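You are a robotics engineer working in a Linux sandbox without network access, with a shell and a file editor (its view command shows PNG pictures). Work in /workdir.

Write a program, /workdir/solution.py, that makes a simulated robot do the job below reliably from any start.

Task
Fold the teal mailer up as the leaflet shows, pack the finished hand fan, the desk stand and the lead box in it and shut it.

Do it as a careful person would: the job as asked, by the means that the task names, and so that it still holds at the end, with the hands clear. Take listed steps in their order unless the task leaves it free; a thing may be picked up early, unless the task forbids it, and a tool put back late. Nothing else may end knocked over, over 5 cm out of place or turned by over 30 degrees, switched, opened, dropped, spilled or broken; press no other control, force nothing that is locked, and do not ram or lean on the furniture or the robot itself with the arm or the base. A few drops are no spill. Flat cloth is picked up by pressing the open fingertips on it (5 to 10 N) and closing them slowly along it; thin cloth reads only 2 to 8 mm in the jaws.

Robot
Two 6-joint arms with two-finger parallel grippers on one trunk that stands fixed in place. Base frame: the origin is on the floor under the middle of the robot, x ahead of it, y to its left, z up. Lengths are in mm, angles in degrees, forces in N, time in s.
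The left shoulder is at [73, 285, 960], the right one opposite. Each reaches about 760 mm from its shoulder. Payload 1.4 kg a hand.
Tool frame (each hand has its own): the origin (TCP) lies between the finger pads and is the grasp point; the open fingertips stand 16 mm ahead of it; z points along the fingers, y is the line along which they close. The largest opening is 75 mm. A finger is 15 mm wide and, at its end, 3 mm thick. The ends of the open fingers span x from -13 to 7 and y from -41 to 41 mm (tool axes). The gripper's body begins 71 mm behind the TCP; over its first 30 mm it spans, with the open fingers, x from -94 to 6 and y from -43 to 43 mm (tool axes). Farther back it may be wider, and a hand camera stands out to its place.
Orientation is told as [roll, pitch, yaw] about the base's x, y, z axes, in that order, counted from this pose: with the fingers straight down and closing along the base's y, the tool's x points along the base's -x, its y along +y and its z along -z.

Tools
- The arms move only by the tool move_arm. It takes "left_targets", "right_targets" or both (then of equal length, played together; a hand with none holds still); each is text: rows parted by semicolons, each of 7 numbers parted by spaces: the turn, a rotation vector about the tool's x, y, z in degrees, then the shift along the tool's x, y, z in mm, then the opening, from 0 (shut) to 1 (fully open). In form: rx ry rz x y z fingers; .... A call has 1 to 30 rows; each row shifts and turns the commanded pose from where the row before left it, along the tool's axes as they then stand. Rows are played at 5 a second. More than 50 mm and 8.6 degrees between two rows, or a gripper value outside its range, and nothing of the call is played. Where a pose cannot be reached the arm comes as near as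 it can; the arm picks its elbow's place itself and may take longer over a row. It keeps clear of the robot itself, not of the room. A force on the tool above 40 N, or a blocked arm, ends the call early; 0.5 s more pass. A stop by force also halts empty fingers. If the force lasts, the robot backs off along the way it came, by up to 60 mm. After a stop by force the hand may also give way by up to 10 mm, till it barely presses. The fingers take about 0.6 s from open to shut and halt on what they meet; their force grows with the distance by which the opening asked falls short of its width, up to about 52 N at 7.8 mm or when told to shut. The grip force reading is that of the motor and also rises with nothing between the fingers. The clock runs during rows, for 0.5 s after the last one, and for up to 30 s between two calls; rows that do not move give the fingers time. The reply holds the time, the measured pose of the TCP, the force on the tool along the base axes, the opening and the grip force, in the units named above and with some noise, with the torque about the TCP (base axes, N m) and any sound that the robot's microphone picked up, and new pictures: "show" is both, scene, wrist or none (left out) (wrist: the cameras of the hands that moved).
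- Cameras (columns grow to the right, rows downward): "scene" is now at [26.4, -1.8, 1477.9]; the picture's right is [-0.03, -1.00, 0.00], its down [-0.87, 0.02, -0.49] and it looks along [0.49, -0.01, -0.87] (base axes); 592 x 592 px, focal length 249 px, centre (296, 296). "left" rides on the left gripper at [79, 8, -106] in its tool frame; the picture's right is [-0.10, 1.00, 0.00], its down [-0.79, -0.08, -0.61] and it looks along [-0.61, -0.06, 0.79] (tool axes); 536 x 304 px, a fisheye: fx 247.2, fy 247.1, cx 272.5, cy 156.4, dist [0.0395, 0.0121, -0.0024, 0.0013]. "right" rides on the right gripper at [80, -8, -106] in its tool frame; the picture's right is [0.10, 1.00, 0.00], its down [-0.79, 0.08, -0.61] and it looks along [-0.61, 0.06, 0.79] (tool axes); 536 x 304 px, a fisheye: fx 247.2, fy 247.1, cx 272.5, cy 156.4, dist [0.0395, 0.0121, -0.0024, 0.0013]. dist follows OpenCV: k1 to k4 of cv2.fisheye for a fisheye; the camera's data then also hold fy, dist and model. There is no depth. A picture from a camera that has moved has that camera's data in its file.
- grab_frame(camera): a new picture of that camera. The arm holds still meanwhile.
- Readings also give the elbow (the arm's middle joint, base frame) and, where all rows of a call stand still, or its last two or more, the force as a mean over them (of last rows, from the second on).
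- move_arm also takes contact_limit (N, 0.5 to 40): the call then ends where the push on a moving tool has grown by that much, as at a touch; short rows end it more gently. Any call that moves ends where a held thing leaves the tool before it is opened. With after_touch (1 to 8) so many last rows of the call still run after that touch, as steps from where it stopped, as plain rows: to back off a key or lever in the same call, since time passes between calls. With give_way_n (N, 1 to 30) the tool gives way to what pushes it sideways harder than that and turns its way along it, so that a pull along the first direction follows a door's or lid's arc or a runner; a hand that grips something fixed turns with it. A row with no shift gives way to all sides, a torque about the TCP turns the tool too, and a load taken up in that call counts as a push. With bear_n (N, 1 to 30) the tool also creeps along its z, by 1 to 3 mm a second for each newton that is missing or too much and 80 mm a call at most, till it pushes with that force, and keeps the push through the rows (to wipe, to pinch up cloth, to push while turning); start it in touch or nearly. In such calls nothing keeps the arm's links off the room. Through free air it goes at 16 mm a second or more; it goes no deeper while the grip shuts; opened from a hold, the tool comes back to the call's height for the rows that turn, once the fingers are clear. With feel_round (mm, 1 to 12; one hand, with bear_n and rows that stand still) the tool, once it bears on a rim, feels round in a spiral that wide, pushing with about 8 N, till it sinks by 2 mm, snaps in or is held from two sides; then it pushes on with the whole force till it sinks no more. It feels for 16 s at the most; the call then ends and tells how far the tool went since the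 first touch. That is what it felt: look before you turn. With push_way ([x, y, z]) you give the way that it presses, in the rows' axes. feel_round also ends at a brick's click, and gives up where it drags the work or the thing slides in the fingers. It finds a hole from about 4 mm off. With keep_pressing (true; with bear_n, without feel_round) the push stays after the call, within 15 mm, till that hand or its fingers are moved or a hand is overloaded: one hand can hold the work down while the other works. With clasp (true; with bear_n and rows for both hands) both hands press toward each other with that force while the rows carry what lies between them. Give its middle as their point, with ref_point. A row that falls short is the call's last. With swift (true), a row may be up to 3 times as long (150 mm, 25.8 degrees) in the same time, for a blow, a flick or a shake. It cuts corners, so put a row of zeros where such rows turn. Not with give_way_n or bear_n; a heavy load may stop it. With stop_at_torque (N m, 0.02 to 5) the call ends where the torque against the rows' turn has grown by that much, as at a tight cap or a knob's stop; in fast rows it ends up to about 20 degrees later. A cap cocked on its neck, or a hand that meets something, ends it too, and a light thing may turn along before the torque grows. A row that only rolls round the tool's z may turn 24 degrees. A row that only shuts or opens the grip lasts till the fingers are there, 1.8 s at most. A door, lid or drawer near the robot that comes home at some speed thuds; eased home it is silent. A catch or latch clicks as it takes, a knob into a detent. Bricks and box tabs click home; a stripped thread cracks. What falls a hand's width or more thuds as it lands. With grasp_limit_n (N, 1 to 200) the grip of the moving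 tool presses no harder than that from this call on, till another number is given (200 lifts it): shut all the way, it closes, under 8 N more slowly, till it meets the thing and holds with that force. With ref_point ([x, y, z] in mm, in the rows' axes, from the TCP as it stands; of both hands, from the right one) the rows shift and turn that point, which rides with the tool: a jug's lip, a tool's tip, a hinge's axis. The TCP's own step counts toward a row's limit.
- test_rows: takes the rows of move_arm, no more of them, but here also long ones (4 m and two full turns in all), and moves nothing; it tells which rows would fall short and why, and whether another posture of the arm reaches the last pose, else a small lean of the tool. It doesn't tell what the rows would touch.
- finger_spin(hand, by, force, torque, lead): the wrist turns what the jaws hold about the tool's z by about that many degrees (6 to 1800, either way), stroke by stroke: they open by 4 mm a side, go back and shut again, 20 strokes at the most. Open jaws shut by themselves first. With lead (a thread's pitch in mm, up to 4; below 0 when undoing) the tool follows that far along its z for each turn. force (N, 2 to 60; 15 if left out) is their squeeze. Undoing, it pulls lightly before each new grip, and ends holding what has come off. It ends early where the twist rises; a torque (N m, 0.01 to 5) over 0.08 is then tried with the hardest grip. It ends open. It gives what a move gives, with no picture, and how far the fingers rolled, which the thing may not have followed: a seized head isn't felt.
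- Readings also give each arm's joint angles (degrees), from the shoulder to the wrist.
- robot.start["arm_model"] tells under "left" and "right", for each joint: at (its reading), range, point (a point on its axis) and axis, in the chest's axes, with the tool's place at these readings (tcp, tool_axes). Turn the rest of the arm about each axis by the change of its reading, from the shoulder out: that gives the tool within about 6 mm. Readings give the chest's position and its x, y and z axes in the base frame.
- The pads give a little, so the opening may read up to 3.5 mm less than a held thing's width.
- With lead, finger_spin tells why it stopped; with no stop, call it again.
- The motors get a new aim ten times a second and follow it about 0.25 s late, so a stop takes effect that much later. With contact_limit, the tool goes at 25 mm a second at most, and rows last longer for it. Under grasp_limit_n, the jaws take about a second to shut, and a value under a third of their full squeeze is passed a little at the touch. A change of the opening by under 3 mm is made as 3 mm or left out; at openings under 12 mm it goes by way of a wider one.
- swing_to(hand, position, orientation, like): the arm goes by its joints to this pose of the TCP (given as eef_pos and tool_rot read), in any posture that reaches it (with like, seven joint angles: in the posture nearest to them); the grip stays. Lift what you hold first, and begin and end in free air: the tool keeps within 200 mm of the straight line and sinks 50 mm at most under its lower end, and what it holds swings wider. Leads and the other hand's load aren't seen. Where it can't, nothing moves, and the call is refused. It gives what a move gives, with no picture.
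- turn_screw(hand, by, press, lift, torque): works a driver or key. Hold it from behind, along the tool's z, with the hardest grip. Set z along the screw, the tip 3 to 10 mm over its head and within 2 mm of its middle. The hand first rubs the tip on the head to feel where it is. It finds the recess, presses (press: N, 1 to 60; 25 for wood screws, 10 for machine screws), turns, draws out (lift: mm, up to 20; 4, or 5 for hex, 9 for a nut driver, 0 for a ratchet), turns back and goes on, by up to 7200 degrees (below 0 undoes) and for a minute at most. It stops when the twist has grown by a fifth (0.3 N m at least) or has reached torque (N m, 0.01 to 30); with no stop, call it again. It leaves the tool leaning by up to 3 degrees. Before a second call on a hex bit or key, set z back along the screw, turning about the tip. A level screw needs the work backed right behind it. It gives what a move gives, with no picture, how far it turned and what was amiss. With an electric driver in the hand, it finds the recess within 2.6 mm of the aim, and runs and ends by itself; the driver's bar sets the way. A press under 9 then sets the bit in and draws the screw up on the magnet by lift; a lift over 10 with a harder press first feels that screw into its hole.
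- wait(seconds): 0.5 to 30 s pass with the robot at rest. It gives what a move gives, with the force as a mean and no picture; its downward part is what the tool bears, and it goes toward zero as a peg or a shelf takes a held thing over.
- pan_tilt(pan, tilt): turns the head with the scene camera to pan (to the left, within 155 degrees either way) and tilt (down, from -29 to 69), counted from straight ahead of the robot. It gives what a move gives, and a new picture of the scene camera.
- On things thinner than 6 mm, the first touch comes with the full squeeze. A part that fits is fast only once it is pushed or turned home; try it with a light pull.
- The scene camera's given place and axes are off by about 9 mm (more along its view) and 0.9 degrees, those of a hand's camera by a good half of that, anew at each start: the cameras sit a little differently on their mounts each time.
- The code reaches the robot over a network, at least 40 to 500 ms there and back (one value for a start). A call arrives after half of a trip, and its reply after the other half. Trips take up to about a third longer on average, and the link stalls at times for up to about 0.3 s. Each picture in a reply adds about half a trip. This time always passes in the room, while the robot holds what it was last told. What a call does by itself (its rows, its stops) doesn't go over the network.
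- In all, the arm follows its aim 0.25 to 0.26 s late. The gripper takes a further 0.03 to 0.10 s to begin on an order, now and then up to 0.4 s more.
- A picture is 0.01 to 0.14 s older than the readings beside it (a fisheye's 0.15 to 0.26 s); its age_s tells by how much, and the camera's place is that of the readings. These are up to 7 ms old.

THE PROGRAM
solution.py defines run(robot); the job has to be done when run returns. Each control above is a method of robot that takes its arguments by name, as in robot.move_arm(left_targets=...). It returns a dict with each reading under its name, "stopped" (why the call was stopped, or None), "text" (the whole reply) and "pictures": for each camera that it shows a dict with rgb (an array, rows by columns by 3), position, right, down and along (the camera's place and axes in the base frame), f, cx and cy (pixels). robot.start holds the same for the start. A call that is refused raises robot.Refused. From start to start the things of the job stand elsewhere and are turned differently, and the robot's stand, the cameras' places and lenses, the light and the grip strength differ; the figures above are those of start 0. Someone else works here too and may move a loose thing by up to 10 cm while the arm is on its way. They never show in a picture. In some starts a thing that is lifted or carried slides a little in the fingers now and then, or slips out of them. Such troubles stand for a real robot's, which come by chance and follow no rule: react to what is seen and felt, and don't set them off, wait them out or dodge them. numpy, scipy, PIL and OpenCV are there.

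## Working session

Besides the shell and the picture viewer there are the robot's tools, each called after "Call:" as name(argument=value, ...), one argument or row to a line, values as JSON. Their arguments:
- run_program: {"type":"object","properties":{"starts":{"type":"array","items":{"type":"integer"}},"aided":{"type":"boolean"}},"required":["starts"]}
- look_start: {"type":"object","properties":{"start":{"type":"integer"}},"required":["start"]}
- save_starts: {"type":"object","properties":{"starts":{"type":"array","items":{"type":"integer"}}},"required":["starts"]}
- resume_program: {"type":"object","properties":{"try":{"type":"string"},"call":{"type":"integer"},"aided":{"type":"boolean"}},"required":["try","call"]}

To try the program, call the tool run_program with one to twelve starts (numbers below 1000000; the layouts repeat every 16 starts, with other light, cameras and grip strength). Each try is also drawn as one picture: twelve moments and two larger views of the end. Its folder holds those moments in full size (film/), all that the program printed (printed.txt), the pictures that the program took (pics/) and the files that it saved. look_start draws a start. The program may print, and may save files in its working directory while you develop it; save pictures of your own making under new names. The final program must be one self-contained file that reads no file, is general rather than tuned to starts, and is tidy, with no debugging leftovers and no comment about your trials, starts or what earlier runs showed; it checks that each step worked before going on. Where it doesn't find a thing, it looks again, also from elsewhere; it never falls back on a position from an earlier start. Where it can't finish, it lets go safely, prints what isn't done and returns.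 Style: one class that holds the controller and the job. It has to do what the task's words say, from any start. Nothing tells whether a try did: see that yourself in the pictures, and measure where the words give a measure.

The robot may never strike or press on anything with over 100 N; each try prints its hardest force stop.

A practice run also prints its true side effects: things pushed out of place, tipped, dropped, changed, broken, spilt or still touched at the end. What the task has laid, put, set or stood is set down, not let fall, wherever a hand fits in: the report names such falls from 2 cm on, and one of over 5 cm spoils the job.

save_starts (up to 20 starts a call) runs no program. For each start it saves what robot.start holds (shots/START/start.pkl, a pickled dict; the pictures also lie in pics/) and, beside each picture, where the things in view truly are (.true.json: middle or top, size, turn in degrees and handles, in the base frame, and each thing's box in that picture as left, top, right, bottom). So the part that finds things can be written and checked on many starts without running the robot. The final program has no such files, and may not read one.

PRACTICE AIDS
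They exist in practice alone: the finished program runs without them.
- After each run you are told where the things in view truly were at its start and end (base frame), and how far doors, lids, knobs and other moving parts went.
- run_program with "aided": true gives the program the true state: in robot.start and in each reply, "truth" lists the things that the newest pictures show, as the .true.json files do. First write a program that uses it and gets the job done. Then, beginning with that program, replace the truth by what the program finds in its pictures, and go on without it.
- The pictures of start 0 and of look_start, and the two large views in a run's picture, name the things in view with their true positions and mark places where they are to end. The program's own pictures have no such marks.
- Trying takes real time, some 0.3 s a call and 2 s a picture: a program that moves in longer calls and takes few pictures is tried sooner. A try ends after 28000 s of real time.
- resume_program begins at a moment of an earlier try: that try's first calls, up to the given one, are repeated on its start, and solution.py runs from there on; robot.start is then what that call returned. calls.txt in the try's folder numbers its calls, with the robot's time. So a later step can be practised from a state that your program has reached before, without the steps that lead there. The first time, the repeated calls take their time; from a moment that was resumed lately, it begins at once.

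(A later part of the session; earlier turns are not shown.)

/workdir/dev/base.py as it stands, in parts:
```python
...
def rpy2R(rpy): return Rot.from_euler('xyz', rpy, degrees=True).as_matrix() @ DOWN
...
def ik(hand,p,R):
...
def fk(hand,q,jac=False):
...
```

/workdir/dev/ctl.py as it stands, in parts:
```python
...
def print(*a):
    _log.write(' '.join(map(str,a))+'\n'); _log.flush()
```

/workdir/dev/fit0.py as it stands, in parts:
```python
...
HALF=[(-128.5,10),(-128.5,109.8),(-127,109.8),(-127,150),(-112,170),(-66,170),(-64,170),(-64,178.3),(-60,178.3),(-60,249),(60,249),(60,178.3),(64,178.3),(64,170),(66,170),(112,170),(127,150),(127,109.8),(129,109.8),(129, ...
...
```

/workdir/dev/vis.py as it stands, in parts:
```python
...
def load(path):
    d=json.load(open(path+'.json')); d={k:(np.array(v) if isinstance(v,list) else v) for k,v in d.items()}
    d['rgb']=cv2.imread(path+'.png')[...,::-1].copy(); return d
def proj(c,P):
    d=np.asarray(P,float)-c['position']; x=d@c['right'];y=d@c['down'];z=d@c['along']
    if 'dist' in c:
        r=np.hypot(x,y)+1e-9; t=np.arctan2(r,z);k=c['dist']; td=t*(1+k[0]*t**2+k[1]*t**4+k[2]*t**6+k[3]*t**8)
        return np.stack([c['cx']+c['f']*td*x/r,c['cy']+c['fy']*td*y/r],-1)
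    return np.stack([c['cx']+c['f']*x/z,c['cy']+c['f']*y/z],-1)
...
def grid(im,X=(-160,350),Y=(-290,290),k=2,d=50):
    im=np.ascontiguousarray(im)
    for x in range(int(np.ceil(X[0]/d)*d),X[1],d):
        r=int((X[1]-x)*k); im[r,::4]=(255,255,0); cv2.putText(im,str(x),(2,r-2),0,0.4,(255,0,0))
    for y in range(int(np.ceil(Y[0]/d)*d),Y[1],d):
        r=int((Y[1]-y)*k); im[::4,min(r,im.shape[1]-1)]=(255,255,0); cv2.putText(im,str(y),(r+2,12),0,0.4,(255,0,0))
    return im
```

View /workdir/view/a.png

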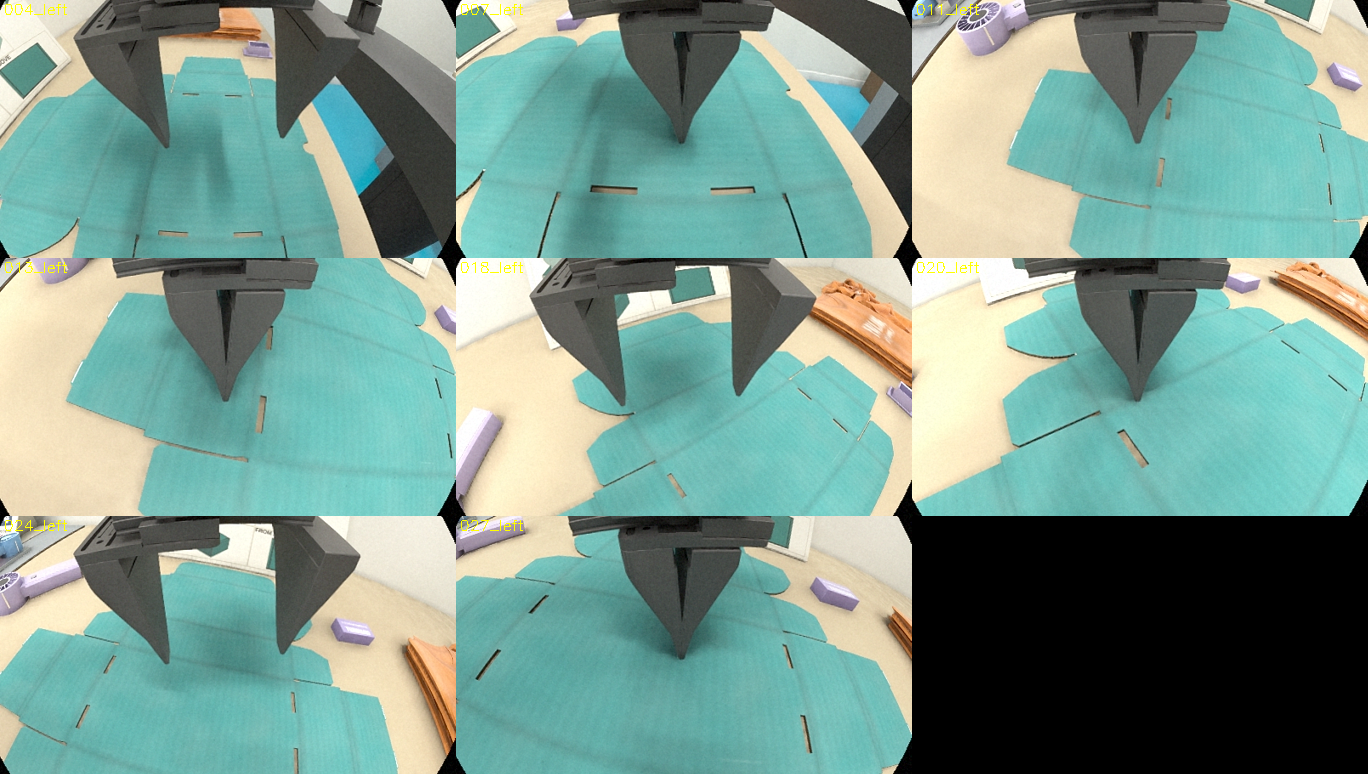

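```bash
cd /workdir && sed -i 's/im\[r,::4\]=/im[min(r,len(im)-1),::4]=/' dev/vis.py && python3 -c "
import sys; sys.path.insert(0,'dev')
from fit0 import *
im=cv2.imread('view/mosaic.png')[...,::-1]
im=((im[:,:795].astype(float)+im[:,::-1][:,:795])/2).astype(np.uint8)
cv2.polylines(im,[np.array([((265-y)*3,(325-x)*3) for x,y in HALF],np.int32)],False,(255,0,0))
cv2.imwrite('view/a.png',grid(im,X=(-140,325),Y=(0,265),k=3,d=20)[...,::-1])
"
```

```text
(no output)
```

View /workdir/view/a.png

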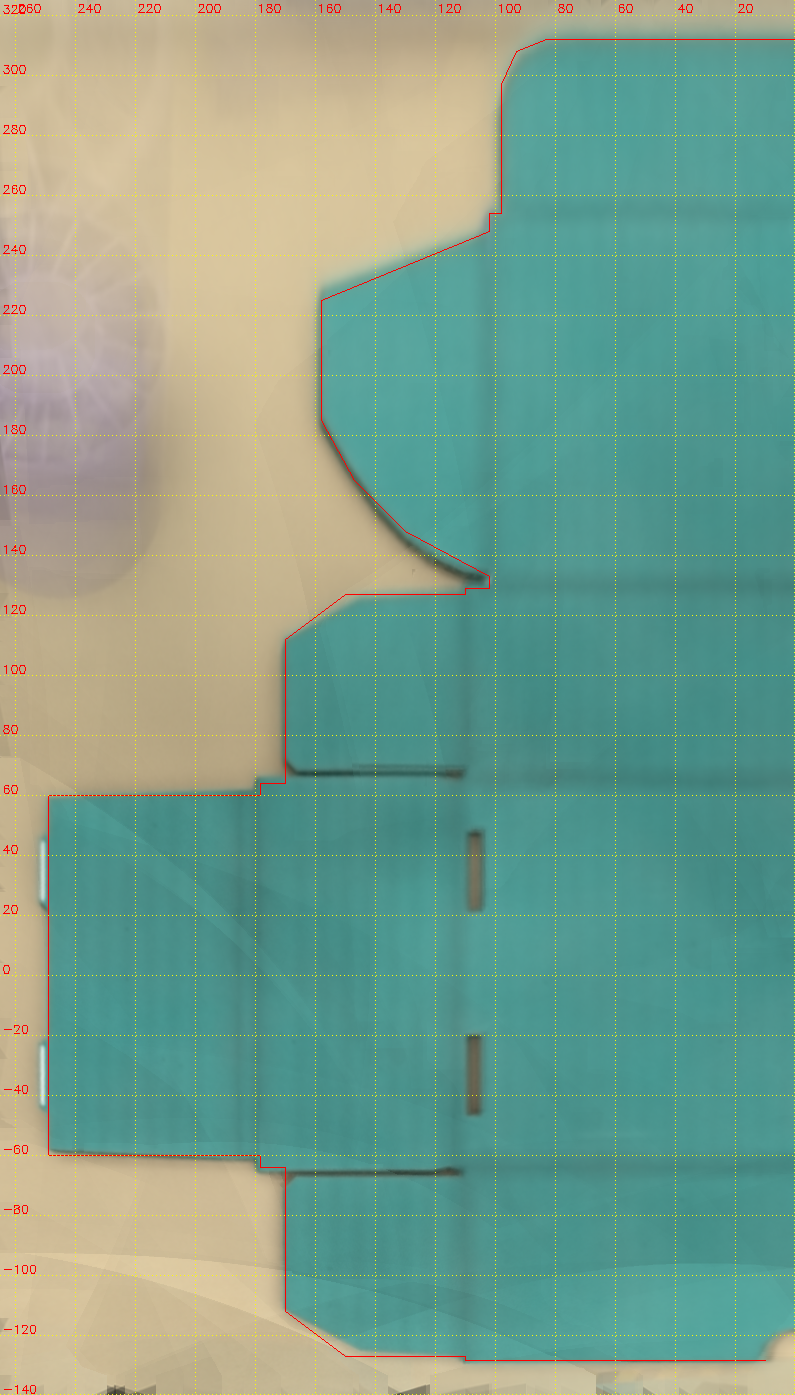

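```bash
cd /workdir && python3 - <<'E'
s=open('dev/fit0.py').read()
import re
s=re.sub(r"HALF=\[.*\]\n","HALF=[(-128.3,10),(-128.3,109.8),(-125.8,109.8),(-125.8,144),(-112,170),(-70,170),(-65.5,170),(-65.5,179.5),(-61.5,179.5),(-59,249),(59,249),(61.5,179.5),(65.5,179.5),(65.5,170),(70,170),(112,170),(125.8,144),(125.8,109.8),(129,109.8),(129,101.7),(133,101.7),(137.5,116),(147,131),(165,147.5),(185,158),(228,158),(249,101.7),(253.7,101.7),(253.7,98),(297,98),(308,93),(312,83),(312,0)]\n",s,1)
open('dev/fit0.py','w').write(s)
E
python3 dev/fit0.py >/dev/null; cat > dev/fit1.py <<'E'
import sys,glob; sys.path.insert(0,'/workdir/dev')
from base import *
np.set_printoptions(precision=2)
from scipy.optimize import least_squares
F=pickle.load(open('dev/fits.pkl','rb'))
def camR(c): return np.column_stack([c['right'],c['down'],c['along']])
def ortho(M): u,_,v=np.linalg.svd(M); return u@v
def grav(h,q):
    "gravity torque pattern per joint for a rough mass model (Nm)"
    p,R,J=fk(h,q,True); z=R[:,2]
    hand=p-0.110*1000*z-40*R[:,0]
    Jh=J[:3]+np.cross(J[3:].T,(hand-p)/1000).T
    t=-9.81*1.0*Jh[2]
    return t
for run in sorted({f[0] for f in F}):
  for h in ('left','right'):
    D=[]
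    for r,cam,x,O,B,c,cc,f in F:
        if r!=run or cam!=h or f[1][:3].max()>1.3 or f[3]>0.6: continue
        rd=x['r']; q=np.delete(np.array(rd[h+'_joint angles']),2)
        p,R=np.array(rd[h+'_eef_pos']),rpy2R(rd[h+'_tool_rot'])
        cp=O+B@c['position'];cR=ortho(B@camR(c)); tp=O+B@cc['position'];tR=ortho(B@camR(cc))
        J=fk(h,q,True)[2]; qc=ik(h,*x['cmd'][h])
        D.append((p,R,cp,cR,tp,tR,J,grav(h,q),qc-q,rd[h+'_eef_pos'][2]<765))
    print(run,h,len(D),'mount',D[0][1].T@(D[0][2]-D[0][0]))
    for name,usefree,terms in (('const',1,0),('grav',1,1),('grav+load',0,2)):
        A=[];b=[]
        for p,R,cp,cR,tp,tR,J,g,e,low in D:
            if usefree and low: continue
            Jc=np.vstack([(J[:3]*1000+np.cross(J[3:].T,cp-p).T)*np.pi/180,J[3:]])
            M=np.zeros((6,6));M[:3,:3]=R;M[3:,3:]=R
            cols=[Jc,M]+([Jc*g] if terms>=1 else [])+([Jc*e] if terms>=2 else [])
            A.append(np.hstack(cols)); b.append(np.r_[tp-cp,np.degrees(Rot.from_matrix(tR@cR.T).as_rotvec())])
        w=np.tile([1,1,1,3,3,3],len(A));A=np.vstack(A);b=np.concatenate(b)
        sig=np.r_[[2]*6,[4]*3,[.5]*3,[1]*12][:A.shape[1]]
        x=np.linalg.solve((A.T*w**2)@A+np.diag(1/sig**2),A.T@(w**2*b))
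        print('  ',name,'res',np.std((A@x-b).reshape(-1,6),0),'\n       q',x[:6],'m',x[6:12],x[12:])
E
python3 dev/fit1.py
```

```text
runs/007_start15 left 29 mount [  79.25    8.43 -104.84]
   const res [1.51 1.65 2.41 0.24 0.2  0.25] 
       q [ 0.58 -2.62  3.55 -3.39 -0.37  2.61] m [ 2.01  0.29  6.65 -0.03 -0.03 -0.18] []
   grav res [1.49 1.53 1.02 0.24 0.19 0.24] 
       q [ 0.57 -6.61  4.61 -3.22 -0.42  2.63] m [ 1.96  0.37  8.91 -0.07  0.08 -0.18] [ 0.    0.85 -0.42  0.9   1.01  0.08]
   grav+load res [1.53 1.54 1.24 0.25 0.23 0.2 ] 
       q [ 0.56 -6.23  3.8  -3.3  -0.4   2.61] m [ 1.57  0.44  9.49 -0.05  0.1  -0.18] [ 0.    0.71 -0.    0.57  1.3   0.08 -0.21  0.03  0.12  0.04 -0.07 -0.08]
runs/007_start15 right 29 mount [  78.15   -7.05 -106.76]
   const res [2.07 2.56 1.41 0.12 0.34 0.28] 
       q [-0.32  1.13 -2.23  2.94  1.81  0.41] m [ 5.21  1.53 -3.48 -0.46  0.45 -0.08] []
   grav res [1.34 2.17 1.2  0.2  0.26 0.27] 
       q [-0.31  0.72 -4.33  3.32  1.95  0.48] m [ 4.91  1.6  -1.5  -0.56  0.34 -0.07] [0.   0.05 0.96 0.93 0.67 0.02]
   grav+load res [1.5  1.9  0.96 0.28 0.23 0.26] 
       q [-0.51  0.43 -2.2   3.16  1.79  0.44] m [ 4.14  2.01 -1.81 -0.43  0.18 -0.16] [ 0.    0.13 -0.01  1.15  0.37  0.04 -0.27 -0.11  0.37 -0.07 -0.11  0.26]
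runs/007_start4 left 25 mount [  79.84    7.73 -105.31]
   const res [1.79 0.75 2.41 0.16 0.12 0.34] 
       q [ 0.23 -2.76  4.43 -5.14 -0.66  3.14] m [ 3.45 -1.7  -6.69  0.06 -0.14 -0.13] []
   grav res [1.62 0.94 1.31 0.2  0.23 0.34] 
       q [ 0.2  -5.89  5.73 -4.84 -0.7   3.08] m [ 3.61 -1.83 -4.97 -0.01 -0.06 -0.13] [ 0.    0.84 -0.65  0.78  0.64  0.15]
   grav+load res [1.52 1.15 1.58 0.21 0.24 0.37] 
       q [ 0.21 -5.76  4.84 -4.53 -0.61  3.12] m [ 4.92 -1.46 -3.24  0.05 -0.03 -0.15] [ 0.    0.8  -0.34  0.86  0.83  0.28 -0.2   0.11 -0.3   0.12 -0.01 -0.17]
runs/007_start4 right 21 mount [  79.73   -8.75 -107.19]
   const res [1.11 1.37 0.88 0.18 0.32 0.36] 
       q [-1.14  0.37 -0.12  0.87 -1.23 -0.16] m [ 5.52  0.43 -6.29 -0.62  0.17 -0.04] []
   grav res [1.18 1.18 0.69 0.18 0.2  0.36] 
       q [-1.19 -0.43 -0.16  1.05 -1.29 -0.2 ] m [ 5.88  0.47 -4.91 -0.58  0.21 -0.05] [ 0.    0.17 -0.06  1.24  0.4   0.02]
   grav+load res [0.84 0.89 0.66 0.19 0.18 0.34] 
       q [-1.11 -0.49 -0.33  0.99 -1.25 -0.16] m [ 4.61  0.27 -4.39 -0.64  0.17 -0.03] [ 0.    0.14  0.1   1.1   0.29  0.05 -0.58 -0.06  0.14 -0.02 -0.14 -0.  ]<stdin>:3: DeprecationWarning: 'count' is passed as positional argument
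```

```bash
cd /workdir && cat > dev/tips.py <<'E'
import sys,glob; sys.path.insert(0,'/workdir/dev')
from base import *
from vis import *
ims=[]
for run in ('runs/007_start4','runs/007_start15'):
  rec=pickle.load(open(run+'/rec.pkl','rb'))
  files={tuple(json.load(open(f))['position']):f[:-5] for f in glob.glob(run+'/pics/*t.json')}
  for h in ('left','right'):
    S=[load(files[tuple(x['pics'][h]['position'])])['rgb'] for x in rec if h in x['pics'] and x['r'][h+'_opening']>70]
    im=np.percentile(np.array(S),70,axis=0).astype(np.uint8)
    im=cv2.resize((255*(im[100:220,170:380]/255)**.7).astype(np.uint8),None,fx=3.2,fy=3.2,interpolation=cv2.INTER_CUBIC)
    x=[x for x in rec if h in x['pics']][0]; c=x['pics'][h]; p,R=np.array(x['r'][h+'_eef_pos']),rpy2R(x['r'][h+'_tool_rot'])
    for y in (-37.5,37.5,-40.5,40.5):
        for xx in (7,-7):
            uv=(proj(c,p+R@[xx,y,16])-[170,100])*3.2; cv2.circle(im,tuple(uv.astype(int)),2,(255,0,0) if xx>0 else (255,255,0),-1)
    ims.append(im)
cv2.imwrite('view/a.png',np.vstack([np.hstack(ims[:2]),np.hstack(ims[2:])])[...,::-1])
E
python3 dev/tips.py
```

```text
(no output)
```

View /workdir/view/a.png

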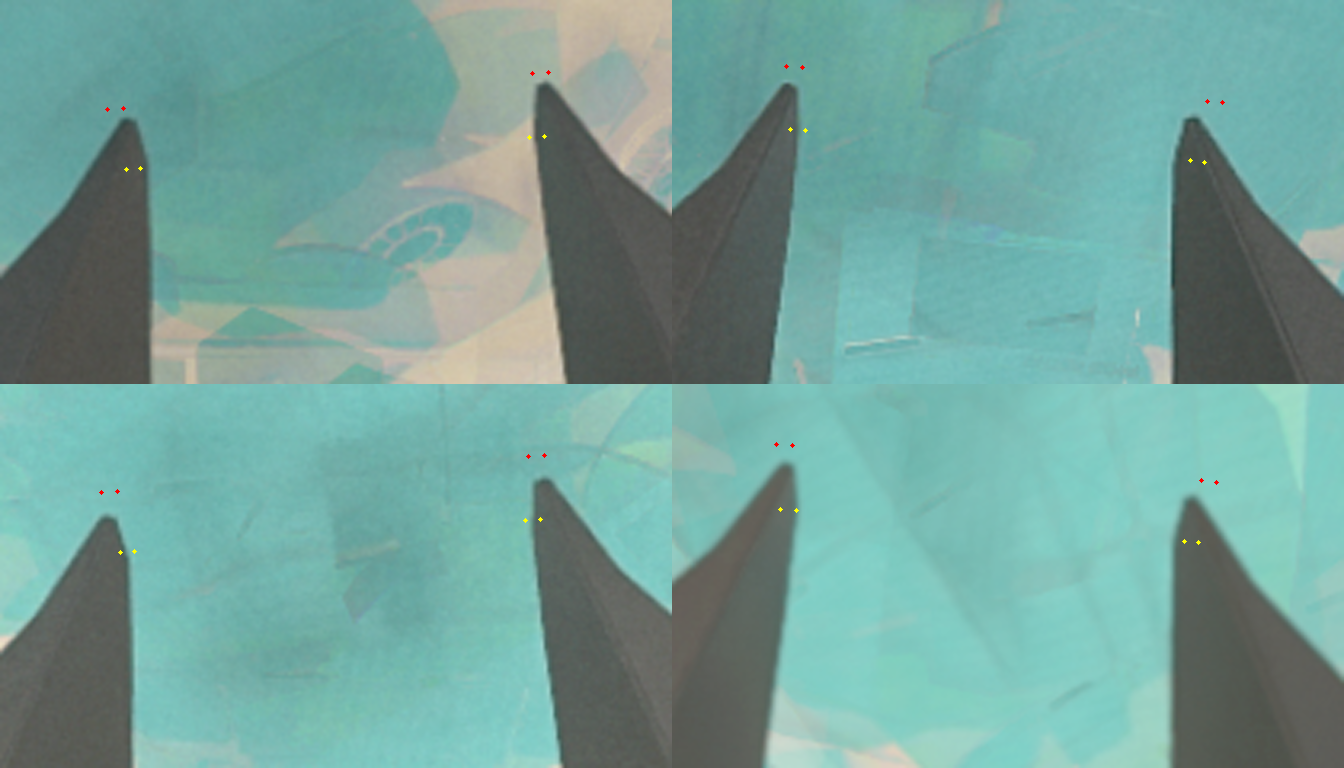

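```bash
cd /workdir && cat > dev/g0.py <<'E'
"""Fold the teal mailer, pack the fan, the desk stand and the lead box in it, and shut it.

Lengths are in mm and angles in degrees.  The box frame has its origin on the table under the
middle of the mailer's floor, x toward the lid, y to the left and z up.
"""
import math

import cv2
import numpy as np
from scipy.ndimage import map_coordinates
from scipy.spatial.transform import Rotation

HANDS = ('left', 'right')
SIDE = {'left': 1, 'right': -1}
X, Y, Z = np.eye(3)
DOWN = np.diag([-1.0, 1.0, -1.0])
TABLE = 740.0
CARD = 3.0

JOINT_RANGE = np.array([[-148, 173], [-88, 118], [2, 175], [-88, 88], [2, 178], [-118, 118]], float)
STIFFNESS = np.radians([75, 75, 75, 14, 12, 10])            # N m per degree
FRICTION = np.array([0.25, 1.05, 0.8, 1.3, 0.6, 0.55])      # degrees that a moving joint trails

# One half of the flat blank's outline, from the thumb notch round to the middle of the tuck flap.
OUTLINE = [(-128.3, 10), (-128.3, 109.8), (-125.8, 109.8), (-125.8, 144), (-112, 170), (-70, 170),
           (-65.5, 170), (-65.5, 179.5), (-61.5, 179.5), (-59, 249), (59, 249), (61.5, 179.5),
           (65.5, 179.5), (65.5, 170), (70, 170), (112, 170), (125.8, 144), (125.8, 109.8),
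           (129, 109.8), (129, 101.7), (133, 101.7), (137.5, 116), (147, 131), (165, 147.5),
           (185, 158), (228, 158), (249, 101.7), (253.7, 101.7), (253.7, 98), (297, 98), (308, 93),
           (312, 83), (312, 0)]
BLANK = np.array(OUTLINE + [(x, -y) for x, y in OUTLINE[-2::-1]], float)


def vec(*values):
    return np.array(values, float)


def unit(v):
    return np.asarray(v, float) / np.linalg.norm(v)


def turn(axis, degrees):
    return Rotation.from_rotvec(unit(axis) * math.radians(degrees)).as_matrix()


def from_rotvec(degrees):
    return Rotation.from_rotvec(np.radians(degrees)).as_matrix()


def to_rotvec(matrix):
    return np.degrees(Rotation.from_matrix(matrix).as_rotvec())


def sind(degrees):
    return math.sin(math.radians(degrees))


def cosd(degrees):
    return math.cos(math.radians(degrees))


def forward(hand, q):
    """The TCP's place and axes at these six joint angles, and the Jacobian there (m, rad)."""
    s = SIDE[hand]
    points = np.array([[60, 0, 960], [80, 0, 960], [80, 0, 1224], [325, 0, 1284], [399, 0, 1284],
                       [399, 0, 1284]], float) + 300 * s * Y
    axes = np.array([-s * Z, Y, Y, Y, s * Z, -s * X])
    turns = from_rotvec(axes * (q - vec(0, 0, 90, 0, 90, 0))[:, None])
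    R, p = np.eye(3), np.zeros(3)
    for i in range(6):
        shift = points[i] - turns[i] @ points[i]
        points[i], axes[i] = R @ points[i] + p, R @ axes[i]
        p, R = R @ shift + p, R @ turns[i]
    p = R @ vec(565.3, 300 * s, 1240) + p
    return p, R @ np.column_stack([-Z, Y, X]), np.vstack([np.cross(axes, p - points).T / 1000, axes.T])


def inverse(hand, p, R):
    """The six joint angles for a pose of the TCP, or None where it is out of reach."""
    s = SIDE[hand]
    wrist = p - 166.3 * R[:, 2] - 44 * R[:, 0] - vec(60, 300 * s, 960)
    yaw = math.atan2(wrist[1], wrist[0])
    ahead, across = vec(math.cos(yaw), math.sin(yaw), 0), vec(-math.sin(yaw), math.cos(yaw), 0)
    pitch = math.atan2(-R[2, 2], R[:, 2] @ ahead)
    link = ahead * math.cos(pitch) - Z * math.sin(pitch)
    reach, height = (wrist - 74 * link) @ ahead - 20, (wrist - 74 * link)[2]
    upper, fore, span = 264.0, math.hypot(245, 60), math.hypot(reach, height)
    if not upper - fore < span < upper + fore:
        return None
    lift = math.atan2(height, reach) + math.acos((upper ** 2 + span ** 2 - fore ** 2) / (2 * upper * span))
    slope = math.atan2(height - upper * math.sin(lift), reach - upper * math.cos(lift)) - math.atan2(60, 245)
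    level = np.cross(across, link)
    roll = math.atan2(R[:, 0] @ np.cross(R[:, 2], level), R[:, 0] @ level)
    swing = math.asin(np.clip(R[:, 2] @ across, -1, 1))
    bend = (pitch + slope + math.pi) % (2 * math.pi) - math.pi
    return np.degrees([-s * yaw, math.pi / 2 - lift, lift - slope, bend, math.pi / 2 + s * swing, -s * roll])


def slack(hand, p, R):
    """How many degrees the nearest joint is from the end of its range at a pose."""
    q = inverse(hand, p, R)
    if q is None:
        return -99.0
    return float(min((q - JOINT_RANGE[:, 0]).min(), (JOINT_RANGE[:, 1] - q).min(), q[2] - 22))


def project(picture, place, axes, points):
    """Pixels of points for a camera at this place, with these axes (right, down, along)."""
    d = (points - place) @ axes
    if 'dist' not in picture:
        return d[..., :2] / np.maximum(d[..., 2:], 1.0) * picture['f'] + vec(picture['cx'], picture['cy'])
    r = np.hypot(d[..., 0], d[..., 1]) + 1e-9
    t = np.arctan2(r, d[..., 2])
    bent = t * np.polyval([*picture['dist'][::-1], 1], np.minimum(t, 1.5) ** 2)
    return d[..., :2] * (bent / r)[..., None] * vec(picture['f'], picture['fy']) + vec(picture['cx'], picture['cy'])


def sample(image, pixels):
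    return map_coordinates(image, [pixels[..., 1] - 0.5, pixels[..., 0] - 0.5], order=1, cval=np.nan)


def colours(picture):
    """How teal, how bright and how blue each pixel is."""
    r, g, b = np.moveaxis(cv2.GaussianBlur(picture['rgb'].astype(np.float32), (0, 0), 0.7), -1, 0)
    return (g - r) / (g + r + 20), (r + g + b) / 3, (b - g) / (b + g + 20)


def camera_axes(picture):
    u, _, v = np.linalg.svd(np.column_stack([picture['right'], picture['down'], picture['along']]))
    return u @ v


def along_polygon(corners, spacing):
    """Points along a polygon's longer sides, and the sides' directions there."""
    points, ways = [], []
    for a, b in zip(corners[:-1], corners[1:]):
        count = int(np.linalg.norm(b - a) / spacing - 0.4)
        points += [a + (b - a) * (i + 0.5) / count for i in range(count)]
        ways += [unit(b - a)] * max(count, 0)
    return np.array(points), np.array(ways)


E
cat > dev/g1.py <<'E'
class Failed(Exception):
    """A step of the job could not be done."""


class MailerJob:
    def __init__(self, robot):
        self.robot = robot
        self.reading = robot.start
        self.command = {hand: self.read_pose(hand) for hand in HANDS}
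        self.goal = dict(self.command)
        self.opening = {hand: min(1.0, self.reading[hand + '_opening'] / 75) for hand in HANDS}
        self.heading = {hand: np.zeros(6) for hand in HANDS}
        self.push = {hand: np.zeros(3) for hand in HANDS}
        self.trim = {hand: np.zeros(6) for hand in HANDS}
        self.error = {hand: np.zeros(24) for hand in HANDS}
        self.origin, self.yaw = vec(350, 0, TABLE), 0.0
        self.head = None

    # ------------------------------------------------------------------ the arms

    def call(self, control, **arguments):
        reply = getattr(self.robot, control)(**arguments)
        if 'left_eef_pos' in reply:
            self.reading = reply
        return reply

    def read_pose(self, hand):
        angles = Rotation.from_euler('xyz', self.reading[hand + '_tool_rot'], degrees=True)
        return vec(*self.reading[hand + '_eef_pos']), angles.as_matrix() @ DOWN

    def read_joints(self, hand):
        q = inverse(hand, *self.read_pose(hand))
        return np.delete(vec(*self.reading[hand + '_joint angles']), 2) if q is None else q

    @staticmethod
    def weight_torque(hand, q):
        """The torque that a kilogram at the hand's middle puts on each joint."""
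        _, R, J = forward(hand, q)
        return -9.81 * (J[2] + np.cross(J[3:].T, R @ vec(-0.04, 0, -0.11))[:, 2])

    def misreading(self, hand, q):
        """By how much the joints truly stand off their readings: an offset and a sag."""
        return self.error[hand][:6] + self.error[hand][6:12] * self.weight_torque(hand, q)

    def pose(self, hand):
        """Where the TCP truly is."""
        q = self.read_joints(hand)
        return forward(hand, q + self.misreading(hand, q))[:2]

    def joints_for(self, hand, p, R):
        """The readings at which the TCP truly has this pose."""
        q = inverse(hand, p, R)
        if q is None:
            raise Failed(f'the {hand} hand cannot reach {np.round(p)}')
        return q - self.misreading(hand, q - self.misreading(hand, q))

    def swing(self, hand, p, R):
        """Go to a pose through free air, which also makes the commanded pose known."""
        q = self.joints_for(hand, p, R)
        self.heading[hand] = np.sign(q - self.read_joints(hand))
        self.command[hand] = forward(hand, q + FRICTION * self.heading[hand])[:2]
        angles = Rotation.from_matrix(self.command[hand][1] @ DOWN).as_euler('xyz', degrees=True)
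        self.call('swing_to', hand=hand, position=self.command[hand][0].tolist(), orientation=angles.tolist(),
                  like=np.insert(q, 2, 0).tolist())
        self.goal[hand], self.push[hand], self.trim[hand] = (p, R), np.zeros(3), np.zeros(6)

    def move(self, left=None, right=None, step=25.0, show=None, **options):
        """Take one hand or both through waypoints (place, axes, opening, force on the work).

        What a waypoint leaves out stays as it is.  Each joint is led by what friction and the
        force will hold it back.
        """
        ways = {}
        for hand, way in (('left', left), ('right', right)):
            if way is not None:
                ways[hand] = [(*self.goal[hand], self.opening[hand], self.push[hand])]
                for point in way:
                    point = (*point, None, None, None, None)[:4]
                    ways[hand].append(tuple(old if new is None else new for old, new in zip(ways[hand][-1], point)))
        rows = {hand: [] for hand in ways}
        for i in range(1, max(map(len, ways.values()))):
            legs = {hand: (way[min(i, len(way)) - 1], way[min(i, len(way) - 1)]) for hand, way in ways.items()}
            count = max(max(np.linalg.norm(b[0] - a[0]) / step, np.linalg.norm(to_rotvec(a[1].T @ b[1])) / 6.5,
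                            np.linalg.norm(b[3] - a[3]) / 3, 1) for a, b in legs.values())
            for hand, (a, b) in legs.items():
                spin = to_rotvec(a[1].T @ b[1])
                rows[hand] += [(a[0] + t * (b[0] - a[0]), a[1] @ from_rotvec(t * spin), b[2], a[3] + t * (b[3] - a[3]))
                               for t in np.linspace(0, 1, math.ceil(count - 1e-6) + 1)[1:]]
        total = len(next(iter(rows.values())))
        for first in range(0, total, 24):
            aims = {hand: [self.aim(hand, *row) for row in rows[hand][first:first + 24]] for hand in ways}
            last = first + 24 >= total
            reply = self.play(aims, **options, **({'show': show} if show and last else {}))
            if reply['stopped']:
                break
        return reply

    def aim(self, hand, p, R, opening, push):
        """The pose to command so that the hand comes to (p, R) and pushes with this force."""
        q = self.joints_for(hand, p, R)
        change = q - self.joints_for(hand, *self.goal[hand])
        self.heading[hand] = np.clip(self.heading[hand] + change / 0.15, -1, 1)
        self.goal[hand], self.opening[hand], self.push[hand] = (p, R), opening, push
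        _, _, J = forward(hand, q)
        torque = J.T @ np.r_[push, np.cross(R[:, 2] * 0.016, push)]
        q = q + FRICTION * self.heading[hand] + torque / STIFFNESS + self.trim[hand]
        return (*forward(hand, np.clip(q, JOINT_RANGE[:, 0] + 1, JOINT_RANGE[:, 1] - 1))[:2], opening)

    def play(self, aims, **options):
        """Send commanded poses as rows, halving those that are too long for one row."""
        texts = {hand: [] for hand in aims}
        for i in range(len(next(iter(aims.values())))):
            parts = max(max(np.linalg.norm(aims[hand][i][0] - self.command[hand][0]) / 48,
                            np.linalg.norm(to_rotvec(self.command[hand][1].T @ aims[hand][i][1])) / 8.4, 1)
                        for hand in aims)
            parts = math.ceil(parts)
            for hand in aims:
                (p0, R0), (p1, R1, opening) = self.command[hand], aims[hand][i]
                spin = to_rotvec(R0.T @ R1) / parts
                for k in range(parts):
                    shift = (R0 @ from_rotvec(spin * k)).T @ (p1 - p0) / parts
                    texts[hand].append(' '.join(f'{v:.3f}' for v in (*spin, *shift, opening)))
                self.command[hand] = (p1, R1)
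        for first in range(0, len(texts[hand]), 30):
            reply = self.call('move_arm', **{h + '_targets': '; '.join(texts[h][first:first + 30]) for h in aims},
                              **options)
            if reply['stopped'] or 'short' in reply['text']:
                for h in aims:
                    self.command[h], self.goal[h] = self.read_pose(h), self.pose(h)
                    self.push[h], self.trim[h], self.heading[h] = np.zeros(3), np.zeros(6), np.zeros(6)
                return dict(reply, stopped=reply['stopped'] or 'fell short')
        return reply

    def settle(self, *hands, within=1.5, tries=3):
        """Take out what is left of the joints' lag while the hands are in free air."""
        for _ in range(tries):
            late = [h for h in hands if np.linalg.norm(self.pose(h)[0] - self.goal[h][0]) > within]
            if not late:
                return
            for hand in late:
                lag = self.joints_for(hand, *self.goal[hand]) - self.read_joints(hand)
                far = np.abs(lag) > vec(0.08, 0.08, 0.1, 0.2, 0.2, 0.4)
                onward = far & (lag * self.heading[hand] > 0.9 * np.abs(lag))
                self.trim[hand] = np.clip(self.trim[hand] + np.where(onward, lag, 0), -2, 2)
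                self.heading[hand] = np.where(far, np.sign(lag), self.heading[hand])
            self.move(**{hand: [()] for hand in late})

    # ------------------------------------------------------------------ frames

    def axes(self):
        return turn(Z, self.yaw)

    def to_base(self, point):
        return self.origin + np.asarray(point, float) @ self.axes().T

    def to_box(self, point):
        return (point - self.origin) @ self.axes()

    def at(self, point, R, opening=None, push=(0, 0, 0), spot=(0, 0, 16)):
        """The waypoint that puts a spot of the tool at a point of the box frame."""
        R = self.axes() @ R
        return self.to_base(point) - R @ vec(*spot), R, opening, self.axes() @ vec(*push)

    def where(self, hand, spot=(0, 0, 16)):
        p, R = self.pose(hand)
        return self.to_box(p + R @ vec(*spot))

    # ------------------------------------------------------------------ the cameras

    def shot(self, camera, reply=None):
        """A picture, with the camera's calibrated place and axes added to it."""
        reply = reply or self.call('grab_frame', camera=camera)
        picture = dict(reply['pictures'][camera], name=camera)
        picture['teal'], picture['bright'], picture['blue'] = colours(picture)
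        place, axes = vec(*picture['position']), camera_axes(picture)
        if camera == 'scene':
            picture['view'] = self.head or (place, axes)
        else:
            p, R = self.read_pose(camera)
            picture['joints'], picture['mount'] = self.read_joints(camera), (R.T @ (place - p), R.T @ axes)
            picture['view'] = self.hand_view(picture, self.error[camera])
        return picture

    def hand_view(self, picture, error):
        hand, q = picture['name'], picture['joints']
        p, R, _ = forward(hand, q + error[:6] + error[6:12] * self.weight_torque(hand, q))
        return p + R @ (picture['mount'][0] + error[12:15]), R @ from_rotvec(error[15:18]) @ picture['mount'][1]

    def find_blank(self, picture):
        """Place the flat blank by laying its shape over the teal on the table."""
        cell = 4.0
        xs, ys = np.arange(-60, 980, cell), np.arange(-640, 640, cell)
        ground = np.stack(np.broadcast_arrays(xs[:, None], ys[None], TABLE), -1)
        teal = ((picture['teal'] > 0.12) & (picture['blue'] < 0.09)).astype(np.float32)
        teal = np.nan_to_num(sample(teal, project(picture, *picture['view'], ground)))
        best = (0.0,)
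        for yaw in range(-70, 71, 2):
            shape = np.zeros((190, 190), np.float32)
            corners = (BLANK @ turn(Z, yaw)[:2, :2].T / cell + 95)[:, ::-1]
            cv2.fillPoly(shape, [np.round(corners * 16).astype(np.int32)], 1, shift=4)
            shape = (2 * shape - cv2.dilate(shape, np.ones((9, 9)))) / shape.sum()
            score = cv2.filter2D(teal, -1, shape, borderType=cv2.BORDER_CONSTANT)
            i, j = np.unravel_index(score.argmax(), score.shape)
            best = max(best, (score[i, j], xs[i], ys[j], yaw))
        if best[0] < 0.7:
            return False
        self.origin, self.yaw = vec(best[1], best[2], TABLE), float(best[3])
        return True

    def fit_blank(self, picture):
        """The camera's place and axes in the box frame, from the flat blank's outline.

        Also gives the weight matrix of that estimate; None where too little of the outline shows.
        """
        points, ways = along_polygon(np.c_[BLANK, np.full(len(BLANK), CARD)], 6)
        outward = np.cross(Z, ways)
        place, axes = self.to_box(picture['view'][0]), self.axes().T @ picture['view'][1]
        spread = vec(20, 20, 20, 5, 5, 5) if picture['name'] != 'scene' else vec(15, 15, 15, 2, 2, 2)

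        def pixels(x, p):
            return project(picture, place + x[:3], from_rotvec(x[3:]) @ axes, p)

        x = np.zeros(6)
        for reach in (30, 25, 20, 12, 8, 5, 4, 3) if picture['name'] != 'scene' else (8, 5, 3, 3):
            uv = pixels(x, points)
            normal = (pixels(x, points + ways) - uv)[:, ::-1] * vec(1, -1)
            normal /= np.linalg.norm(normal, axis=1)[:, None]
            normal *= np.sign(np.sum(normal * (pixels(x, points + outward) - uv), 1))[:, None]
            s = np.arange(-reach - 3, reach + 3.1, 0.5)
            line = uv[:, None] + s[None, :, None] * normal[:, None]
            teal, bright = sample(picture['teal'], line), sample(picture['bright'], line)
            border = (teal[:, :-12] > 0.13) & (teal[:, 12:] < 0.04) & (bright[:, 12:] > 0.9 * bright[:, :-12])
            drop = np.nan_to_num(np.where(border, teal[:, 4:-8] - teal[:, 8:-4], 0))
            drop *= np.exp(-0.5 * (s[6:-6] / reach) ** 2)
            good = drop.max(1) > 0.03
            if good.sum() < 40:
                return None
            first = drop.argmax(1)[good]
            across = np.take_along_axis(teal[good], first[:, None] + np.arange(13), 1)
            share = np.clip((across - across[:, -1:]) / (across[:, :1] - across[:, -1:]), 0, 1).sum(1)
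            found = uv[good] + (s[first] + 0.5 * share - 0.25)[:, None] * normal[good]
            prior = (reach / 3 / spread) ** 2
            for _ in range(4):
                miss = np.array([np.sum((pixels(x + 0.01 * d, points[good]) - found) * normal[good], 1)
                                 for d in np.vstack([np.zeros(6), np.eye(6)])])
                slope, weight = (miss[1:] - miss[0]) / 0.01, 1 / (1 + (4 * miss[0] / reach) ** 2)
                information = (slope * weight) @ slope.T + np.diag(prior)
                x = x - np.linalg.solve(information, slope @ (weight * miss[0]) + prior * x)
        if np.median(np.abs(miss[0])) > 0.8:
            return None
        return place + x[:3], from_rotvec(x[3:]) @ axes, information

    @staticmethod
    def find_fingertips(pictures):
        """The pixels of the two open fingertips: the ends of what is dark in all of the pictures."""
        green = np.percentile([p['rgb'][..., 1] for p in pictures], 70, axis=0).astype(np.float32)
        green = cv2.resize(cv2.GaussianBlur(green, (0, 0), 0.6), None, fx=4, fy=4, interpolation=cv2.INTER_CUBIC)
        tips = []
        for sign in (-1, 1):
            u, v = np.round(4 * project(pictures[0], *pictures[0]['mount'], vec(7, 39 * sign, 16))).astype(int)
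            window = green[v - 100:v + 200, u - 130:u + 130]
            dark = window < (np.percentile(window, 3) + np.percentile(window, 65)) / 2
            _, labels = cv2.connectedComponents(dark.astype(np.uint8))
            finger = np.bincount(labels[-1][labels[-1] > 0], minlength=1).argmax()
            rows, columns = np.nonzero((labels == finger) & dark)
            if not len(rows) or rows.min() == 0:
                return None
            tips.append(vec(columns[rows < rows.min() + 6].mean() + 0.5 + u - 130, rows.min() + v - 100) / 4)
        return np.array(tips)

    def solve_calibration(self, sights, tips):
        """Fit both arms' misreadings, their cameras' mounts and the blank's place to the sights."""
        spread = np.r_[1, 2.5, 2.5, 3, 1.5, 2, 0.01, 0.6, 0.5, 0.6, 0.6, 0.1, 4, 4, 5, 0.4, 0.4, 0.4]
        usual = np.r_[np.zeros(6), 0, 0.3, 0, 0.9, 0.6, 0, np.zeros(6)]
        loose = np.diag(vec(1.0, 1.0, 1.0, 0.2, 0.2, 0.2) ** 2)
        weights = [np.linalg.cholesky(np.linalg.inv(np.linalg.inv(fit[2]) + loose)).T for _, fit in sights]

        def misses(x):
            errors = {'left': x[:18], 'right': x[18:36]}
            origin, axes = vec(x[36], x[37], TABLE), turn(Z, x[38])
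            out = [(errors[hand] - usual) / spread for hand in HANDS]
            for (picture, fit), weight in zip(sights, weights):
                hand = picture['name']
                place, view = picture['view'] if hand == 'scene' else self.hand_view(picture, errors[hand])
                miss = np.r_[(place - origin) @ axes - fit[0], to_rotvec(axes.T @ view @ fit[1].T)]
                out.append(miss / vec(7, 7, 8, 0.7, 0.7, 0.7) if hand == 'scene' else weight @ miss)
            for hand in HANDS:
                picture = next(p for p, _ in sights if p['name'] == hand)
                place, view = picture['mount'][0] + errors[hand][12:15], from_rotvec(errors[hand][15:18])
                seen = project(picture, place, view @ picture['mount'][1], np.array([[7, -39, 16], [7, 39, 16]]))
                out.append((seen - tips[hand]).ravel() / 0.5)
            return np.concatenate(out)

        x = np.r_[self.error['left'][:18], self.error['right'][:18], self.origin[:2], self.yaw]
        for _ in range(3):
            miss = misses(x)
            slope = np.array([misses(x + 0.01 * d) - miss for d in np.eye(len(x))]) / 0.01
            x = x - np.linalg.solve(slope @ slope.T, slope @ miss)
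        self.error = {'left': x[:18], 'right': x[18:36]}
        self.origin, self.yaw = vec(x[36], x[37], TABLE), x[38]
        return misses(x)[36:]

    def park(self, *hands):
        self.move(**{hand: [(vec(240, 430 * SIDE[hand], 960), DOWN, 1.0, np.zeros(3))] for hand in hands}, step=45)

    def calibrate(self):
        """Find the blank and use it as the target that calibrates the arms and all three cameras."""
        for hand in HANDS:
            self.swing(hand, vec(240, 430 * SIDE[hand], 960), DOWN)
        scene = self.shot('scene', self.call('pan_tilt', pan=0, tilt=58))
        if not self.find_blank(scene):
            raise Failed('the mailer was not found')
        sights, tips = [(scene, self.fit_blank(scene))], {}
        views = [((-10, 150, 90), 10, 0, 0), ((20, 120, 60), 45, 30, 0), ((60, 130, 90), 85, 0, 25),
                 ((150, 60, 70), 30, 0, -25), ((40, 10, 100), 50, -20, 10), ((0, 190, 50), 0, 35, -10)]
        for hand in HANDS:
            s, pictures = SIDE[hand], []
            for (x, y, z), yaw, inward, ahead in views:
                R = turn(X, -s * inward) @ turn(Y, -ahead) @ turn(Z, -s * yaw) @ DOWN
                point = self.to_base((x, s * y, z)) - 16 * R[:, 2]
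                if slack(hand, point, R) > 8:
                    self.move(**{hand: [(point, R, 1.0), ()]}, step=45)
                    pictures.append(self.shot(hand))
            self.park(hand)
            tips[hand] = self.find_fingertips(pictures)
            sights += [(p, fit) for p in pictures for fit in [self.fit_blank(p)] if fit]
        miss = self.solve_calibration(sights, tips)
        self.head = self.to_base(sights[0][1][0]), self.axes() @ sights[0][1][1]
        self.goal = {hand: self.pose(hand) for hand in HANDS}
        print('calibrated', len(sights), np.round(np.std(miss), 2), np.round(np.abs(miss).max(), 2), self.origin, self.yaw, self.error)


E
cat > dev/dbg.py <<'E'
import pickle, time, base64
np.set_printoptions(precision=1, suppress=True, linewidth=200)
_log=open('log.txt','w')
def print(*a):
    _log.write(' '.join(map(str,a))+'\n'); _log.flush()
KEEP=None
class Dev(MailerJob):
    ncall=0
    def __init__(s,robot,state=None):
        s.truth={}; s.rec=[]; s.snaps={}
        super().__init__(robot); s.note(robot.start)
        if state:
            s.__dict__.update(pickle.loads(base64.b64decode(state)))
    def note(s,r):
        for t in r.get('truth') or []: s.truth[t['name'].replace('teal mailer ','')]=dict(t,t=r.get('t'))
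    def snap(s):
        s.snaps[s.ncall]=pickle.dumps({k:v for k,v in s.__dict__.items() if k not in('robot','reading','rec','snaps')})
    def call(s,control,**a):
        r=super().call(control,**a); s.note(r); s.ncall+=1
        extra=[l for l in r['text'].split('\n') if not l.startswith(('t:','left_','right_','chest','head','left joints','right joints'))]
        if r.get('stopped') or (extra and control!='grab_frame'): print('  #',s.ncall,control,'TEXT',r.get('stopped'),extra)
        s.rec.append(dict(n=s.ncall,control=control,args=a,cmd=dict(s.command),goal=dict(s.goal),push=dict(s.push),heading=dict(s.heading),r={k:v for k,v in r.items() if k!='pictures'},pics={k:{a:b for a,b in v.items() if a!='rgb'} for k,v in r.get('pictures',{}).items()},box=(s.origin,s.yaw)))
        return r
    def mark(s,tag):
        s.snap(); print('== MARK',tag,'call',s.ncall,'t',s.reading['t'])
    def save(s):
        pickle.dump(dict(rec=s.rec,snaps=s.snaps),open('rec.pkl','wb'))
    def ang(s,tag=''):
        t=s.reading['t']; m=s.truth.get('teal mailer')
        if not m: return
        short=lambda n:''.join(w[0] for w in n.split())
        print(f'[{s.ncall}]',tag,'| box',*(int(v) for v in m['centre']),int(m['yaw']+90),m['tilt'],' '.join(f"{short(n)}={v['now']:.0f}" for n,v in sorted(s.truth.items()) if 'now' in v and v['t']==t and abs(v['now'])>=1))
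    def rep(s,h,spot=(0,0,16)):
        p,R=s.pose(h); g,G=s.goal[h]
        return f"{h[0]} {s.where(h,spot)} e={s.axes().T@(p+R@vec(*spot)-g-G@vec(*spot))} r={np.linalg.norm(to_rotvec(R@G.T)):.1f} F={s.axes().T@vec(*s.reading[h+'_wrist_force'])} o={s.reading[h+'_opening']}"
    def truebox(s):
        m=s.truth['teal mailer']; s.origin=vec(*m['centre'][:2],TABLE)+getattr(s,'dO',0); s.yaw=m['yaw']+90+getattr(s,'dY',0)
    def tie(s):
        m=s.truth['teal mailer']; s.dO=s.origin-vec(*m['centre'][:2],TABLE); s.dY=s.yaw-m['yaw']-90; print('tie',s.dO,s.dY)
def run(robot):
    s=Dev(robot,globals().get('STATE'))
    try: exp(s)
    except Exception:
        import traceback; print(traceback.format_exc())
    s.mark('end'); s.save()
E
cat > dev/mk.py <<'E'
#!/usr/bin/env python3
# mk.py exp.py [run_dir call]  -> builds a development solution.py
import sys,pickle,base64,glob
src=''.join(open(f).read() for f in sorted(glob.glob('/workdir/dev/g[0-8].py')))+open('/workdir/dev/dbg.py').read()+'\n'+open('/workdir/dev/'+sys.argv[1]).read()
if len(sys.argv)>2:
    run=sorted(glob.glob(f'/workdir/runs/{sys.argv[2]}*'))[0]
    sn=pickle.load(open(run+'/rec.pkl','rb'))['snaps']; n=int(sys.argv[3]) if len(sys.argv)>3 else max(sn)
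    src+='\nSTATE=%r\n'%base64.b64encode(sn[n]).decode(); print(run.split('/')[-1],'call',n)
open('/workdir/solution.py','w').write(src); compile(src,'s','exec')
E
chmod +x dev/mk.py
cat > dev/e6.py <<'E'
def exp(s):
    t0=time.process_time()
    s.calibrate(); s.tie(); print('cpu',time.process_time()-t0); s.mark('cal')
    for h in HANDS:
        g=SIDE[h]
        for P,R in (((0,g*60,30),turn(Z,-g*45)@DOWN),((20,g*150,30),turn(X,-g*30)@DOWN)):
            s.move(**{h:[s.at(vec(*P)+[0,0,60],R,0)]},step=45); print(s.rep(h))
            s.move(**{h:[s.at(P,R,0)]}); print(s.rep(h))
            s.settle(h); print(s.ncall,s.rep(h))
            s.move(**{h:[s.at((*P[:2],3),R,0)]},step=8); s.call('wait',seconds=1); print('0N',s.rep(h))
            for F in ((0,0,-5),(0,0,-12),(3,0,-12),(0,3,-12),(0,0,-12)):
                s.move(**{h:[s.at((*P[:2],3),R,0,F)]}); s.call('wait',seconds=1); print(F,s.rep(h))
            p=s.shot(h); f=s.fit_blank(p); print('cam off',f and f[0]-s.to_box(p['view'][0]),f and to_rotvec(f[1]@(s.axes().T@p['view'][1]).T)); s.ang()
            s.move(**{h:[s.at((*P[:2],3),R,0),s.at((*P[:2],60),R,0)]})
        s.park(h)
E
dev/mk.py e6.py
```

```text
(no output)
```

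Call:
run_program(
  starts=[15],
  aided=true,
)

```text
start 15: the program ran to its end; ended at 154 s after 100 calls; force stops 0; side effects: none; picture: runs/008_start15/film.png
truly, at the start (base frame, mm): teal mailer middle [362.0, -72.0, 741.0], turned -90.0 degrees; finished hand fan middle [521.0, 265.0, 762.0], turned -39.0 degrees; teal mailer inside top [366.0, -72.0, 743.0], turned -90.0 degrees; desk stand middle [258.0, -361.0, 753.0], turned -4.0 degrees; lead box middle [552.0, -306.0, 751.0], turned 95.0 degrees; teal mailer left front ear middle [267.0, 67.0, 741.0], turned to -0.0 degrees (shut 90.0, open 0.0); teal mailer left outer wall middle [362.0, 74.0, 741.0], turned to 0.0 degrees (shut 90.0, open 0.0); teal mailer front wall middle [266.0, -72.0, 741.0], turned to 0.0 degrees (shut 90.0, open 0.0); teal mailer left wall top middle [363.0, 110.0, 741.0], turned to 0.0 degrees (shut 90.0, open 0.0); teal mailer right outer wall middle [361.0, -218.0, 741.0], turned to 0.0 degrees (shut 90.0, open 0.0); teal mailer right wall top middle [361.0, -254.0, 741.0], turned to 0.0 degrees (shut 90.0, open 0.0); teal mailer right front ear middle [266.0, -211.0, 741.0], turned to -0.0 degrees (shut 90.0, open 0.0); teal mailer left inner wall middle [363.0, 145.0, 741.0], turned to 0.0 degrees (shut 90.0, open 0.0); teal mailer right inner wall middle [361.0, -289.0, 741.0], turned to 0.0 degrees (shut 90.0, open 0.0); teal mailer right back ear middle [457.0, -211.0, 741.0], turned to 0.0 degrees (shut 90.0, open 0.0); teal mailer left back ear middle [458.0, 66.0, 741.0], turned to 0.0 degrees (shut 90.0, open 0.0)
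truly, at the end (base frame, mm): teal mailer middle [362.0, -72.0, 742.0], turned -90.0 degrees; finished hand fan middle [521.0, 265.0, 762.0], turned -39.0 degrees; teal mailer inside top [366.0, -72.0, 743.0], turned -90.0 degrees; desk stand middle [258.0, -361.0, 753.0], turned -4.0 degrees; lead box middle [552.0, -306.0, 751.0], turned 95.0 degrees; black charging lead middle [329.0, 563.0, 742.0]; teal mailer right inner wall middle [361.0, -289.0, 742.0], turned to -0.0 degrees (shut 90.0, open 0.0); folded orange t-shirt middle [410.0, -574.0, 769.0], turned -89.0 degrees; teal mailer right wall top middle [361.0, -254.0, 742.0], turned to 0.3 degrees (shut 90.0, open 0.0); teal mailer right front ear middle [266.0, -210.0, 742.0], turned to 0.0 degrees (shut 90.0, open 0.0); folded orange t-shirt middle [416.0, -582.0, 749.0], turned -91.0 degrees; teal mailer right outer wall middle [361.0, -218.0, 741.0], turned to -0.0 degrees (shut 90.0, open 0.0); narrow black plug middle [451.0, 538.0, 745.0], turned -90.0 degrees; wide black plug middle [452.0, 586.0, 745.0], turned -90.0 degrees; teal mailer right back ear middle [457.0, -211.0, 742.0], turned to 0.0 degrees (shut 90.0, open 0.0); narrow yellow plug middle [451.0, 673.0, 745.0], turned -90.0 degrees
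truly, parts that move: teal mailer left front ear turns from 90 (shut) to 0 (open) degrees: -0 at the start, -0 to -0 on the way, 0 at the end; teal mailer left outer wall turns from 90 (shut) to 0 (open) degrees: 0 at the start, 0 to 0 on the way, -0 at the end; teal mailer front wall turns from 90 (shut) to 0 (open) degrees: 0 at the start, 0 to 0 on the way, 0 at the end; teal mailer left wall top turns from 90 (shut) to 0 (open) degrees: 0 at the start, 0 to 0.3 on the way, 0.3 at the end; teal mailer right outer wall turns from 90 (shut) to 0 (open) degrees: 0 at the start, 0 to 0 on the way, -0 at the end; teal mailer right wall top turns from 90 (shut) to 0 (open) degrees: 0 at the start, 0 to 0.3 on the way, 0.3 at the end; teal mailer right front ear turns from 90 (shut) to 0 (open) degrees: -0 at the start, -0 to -0 on the way, 0 at the end; teal mailer left inner wall turns from 90 (shut) to 0 (open) degrees: 0 at the start, 0 to 0 on the way, -0 at the end
```

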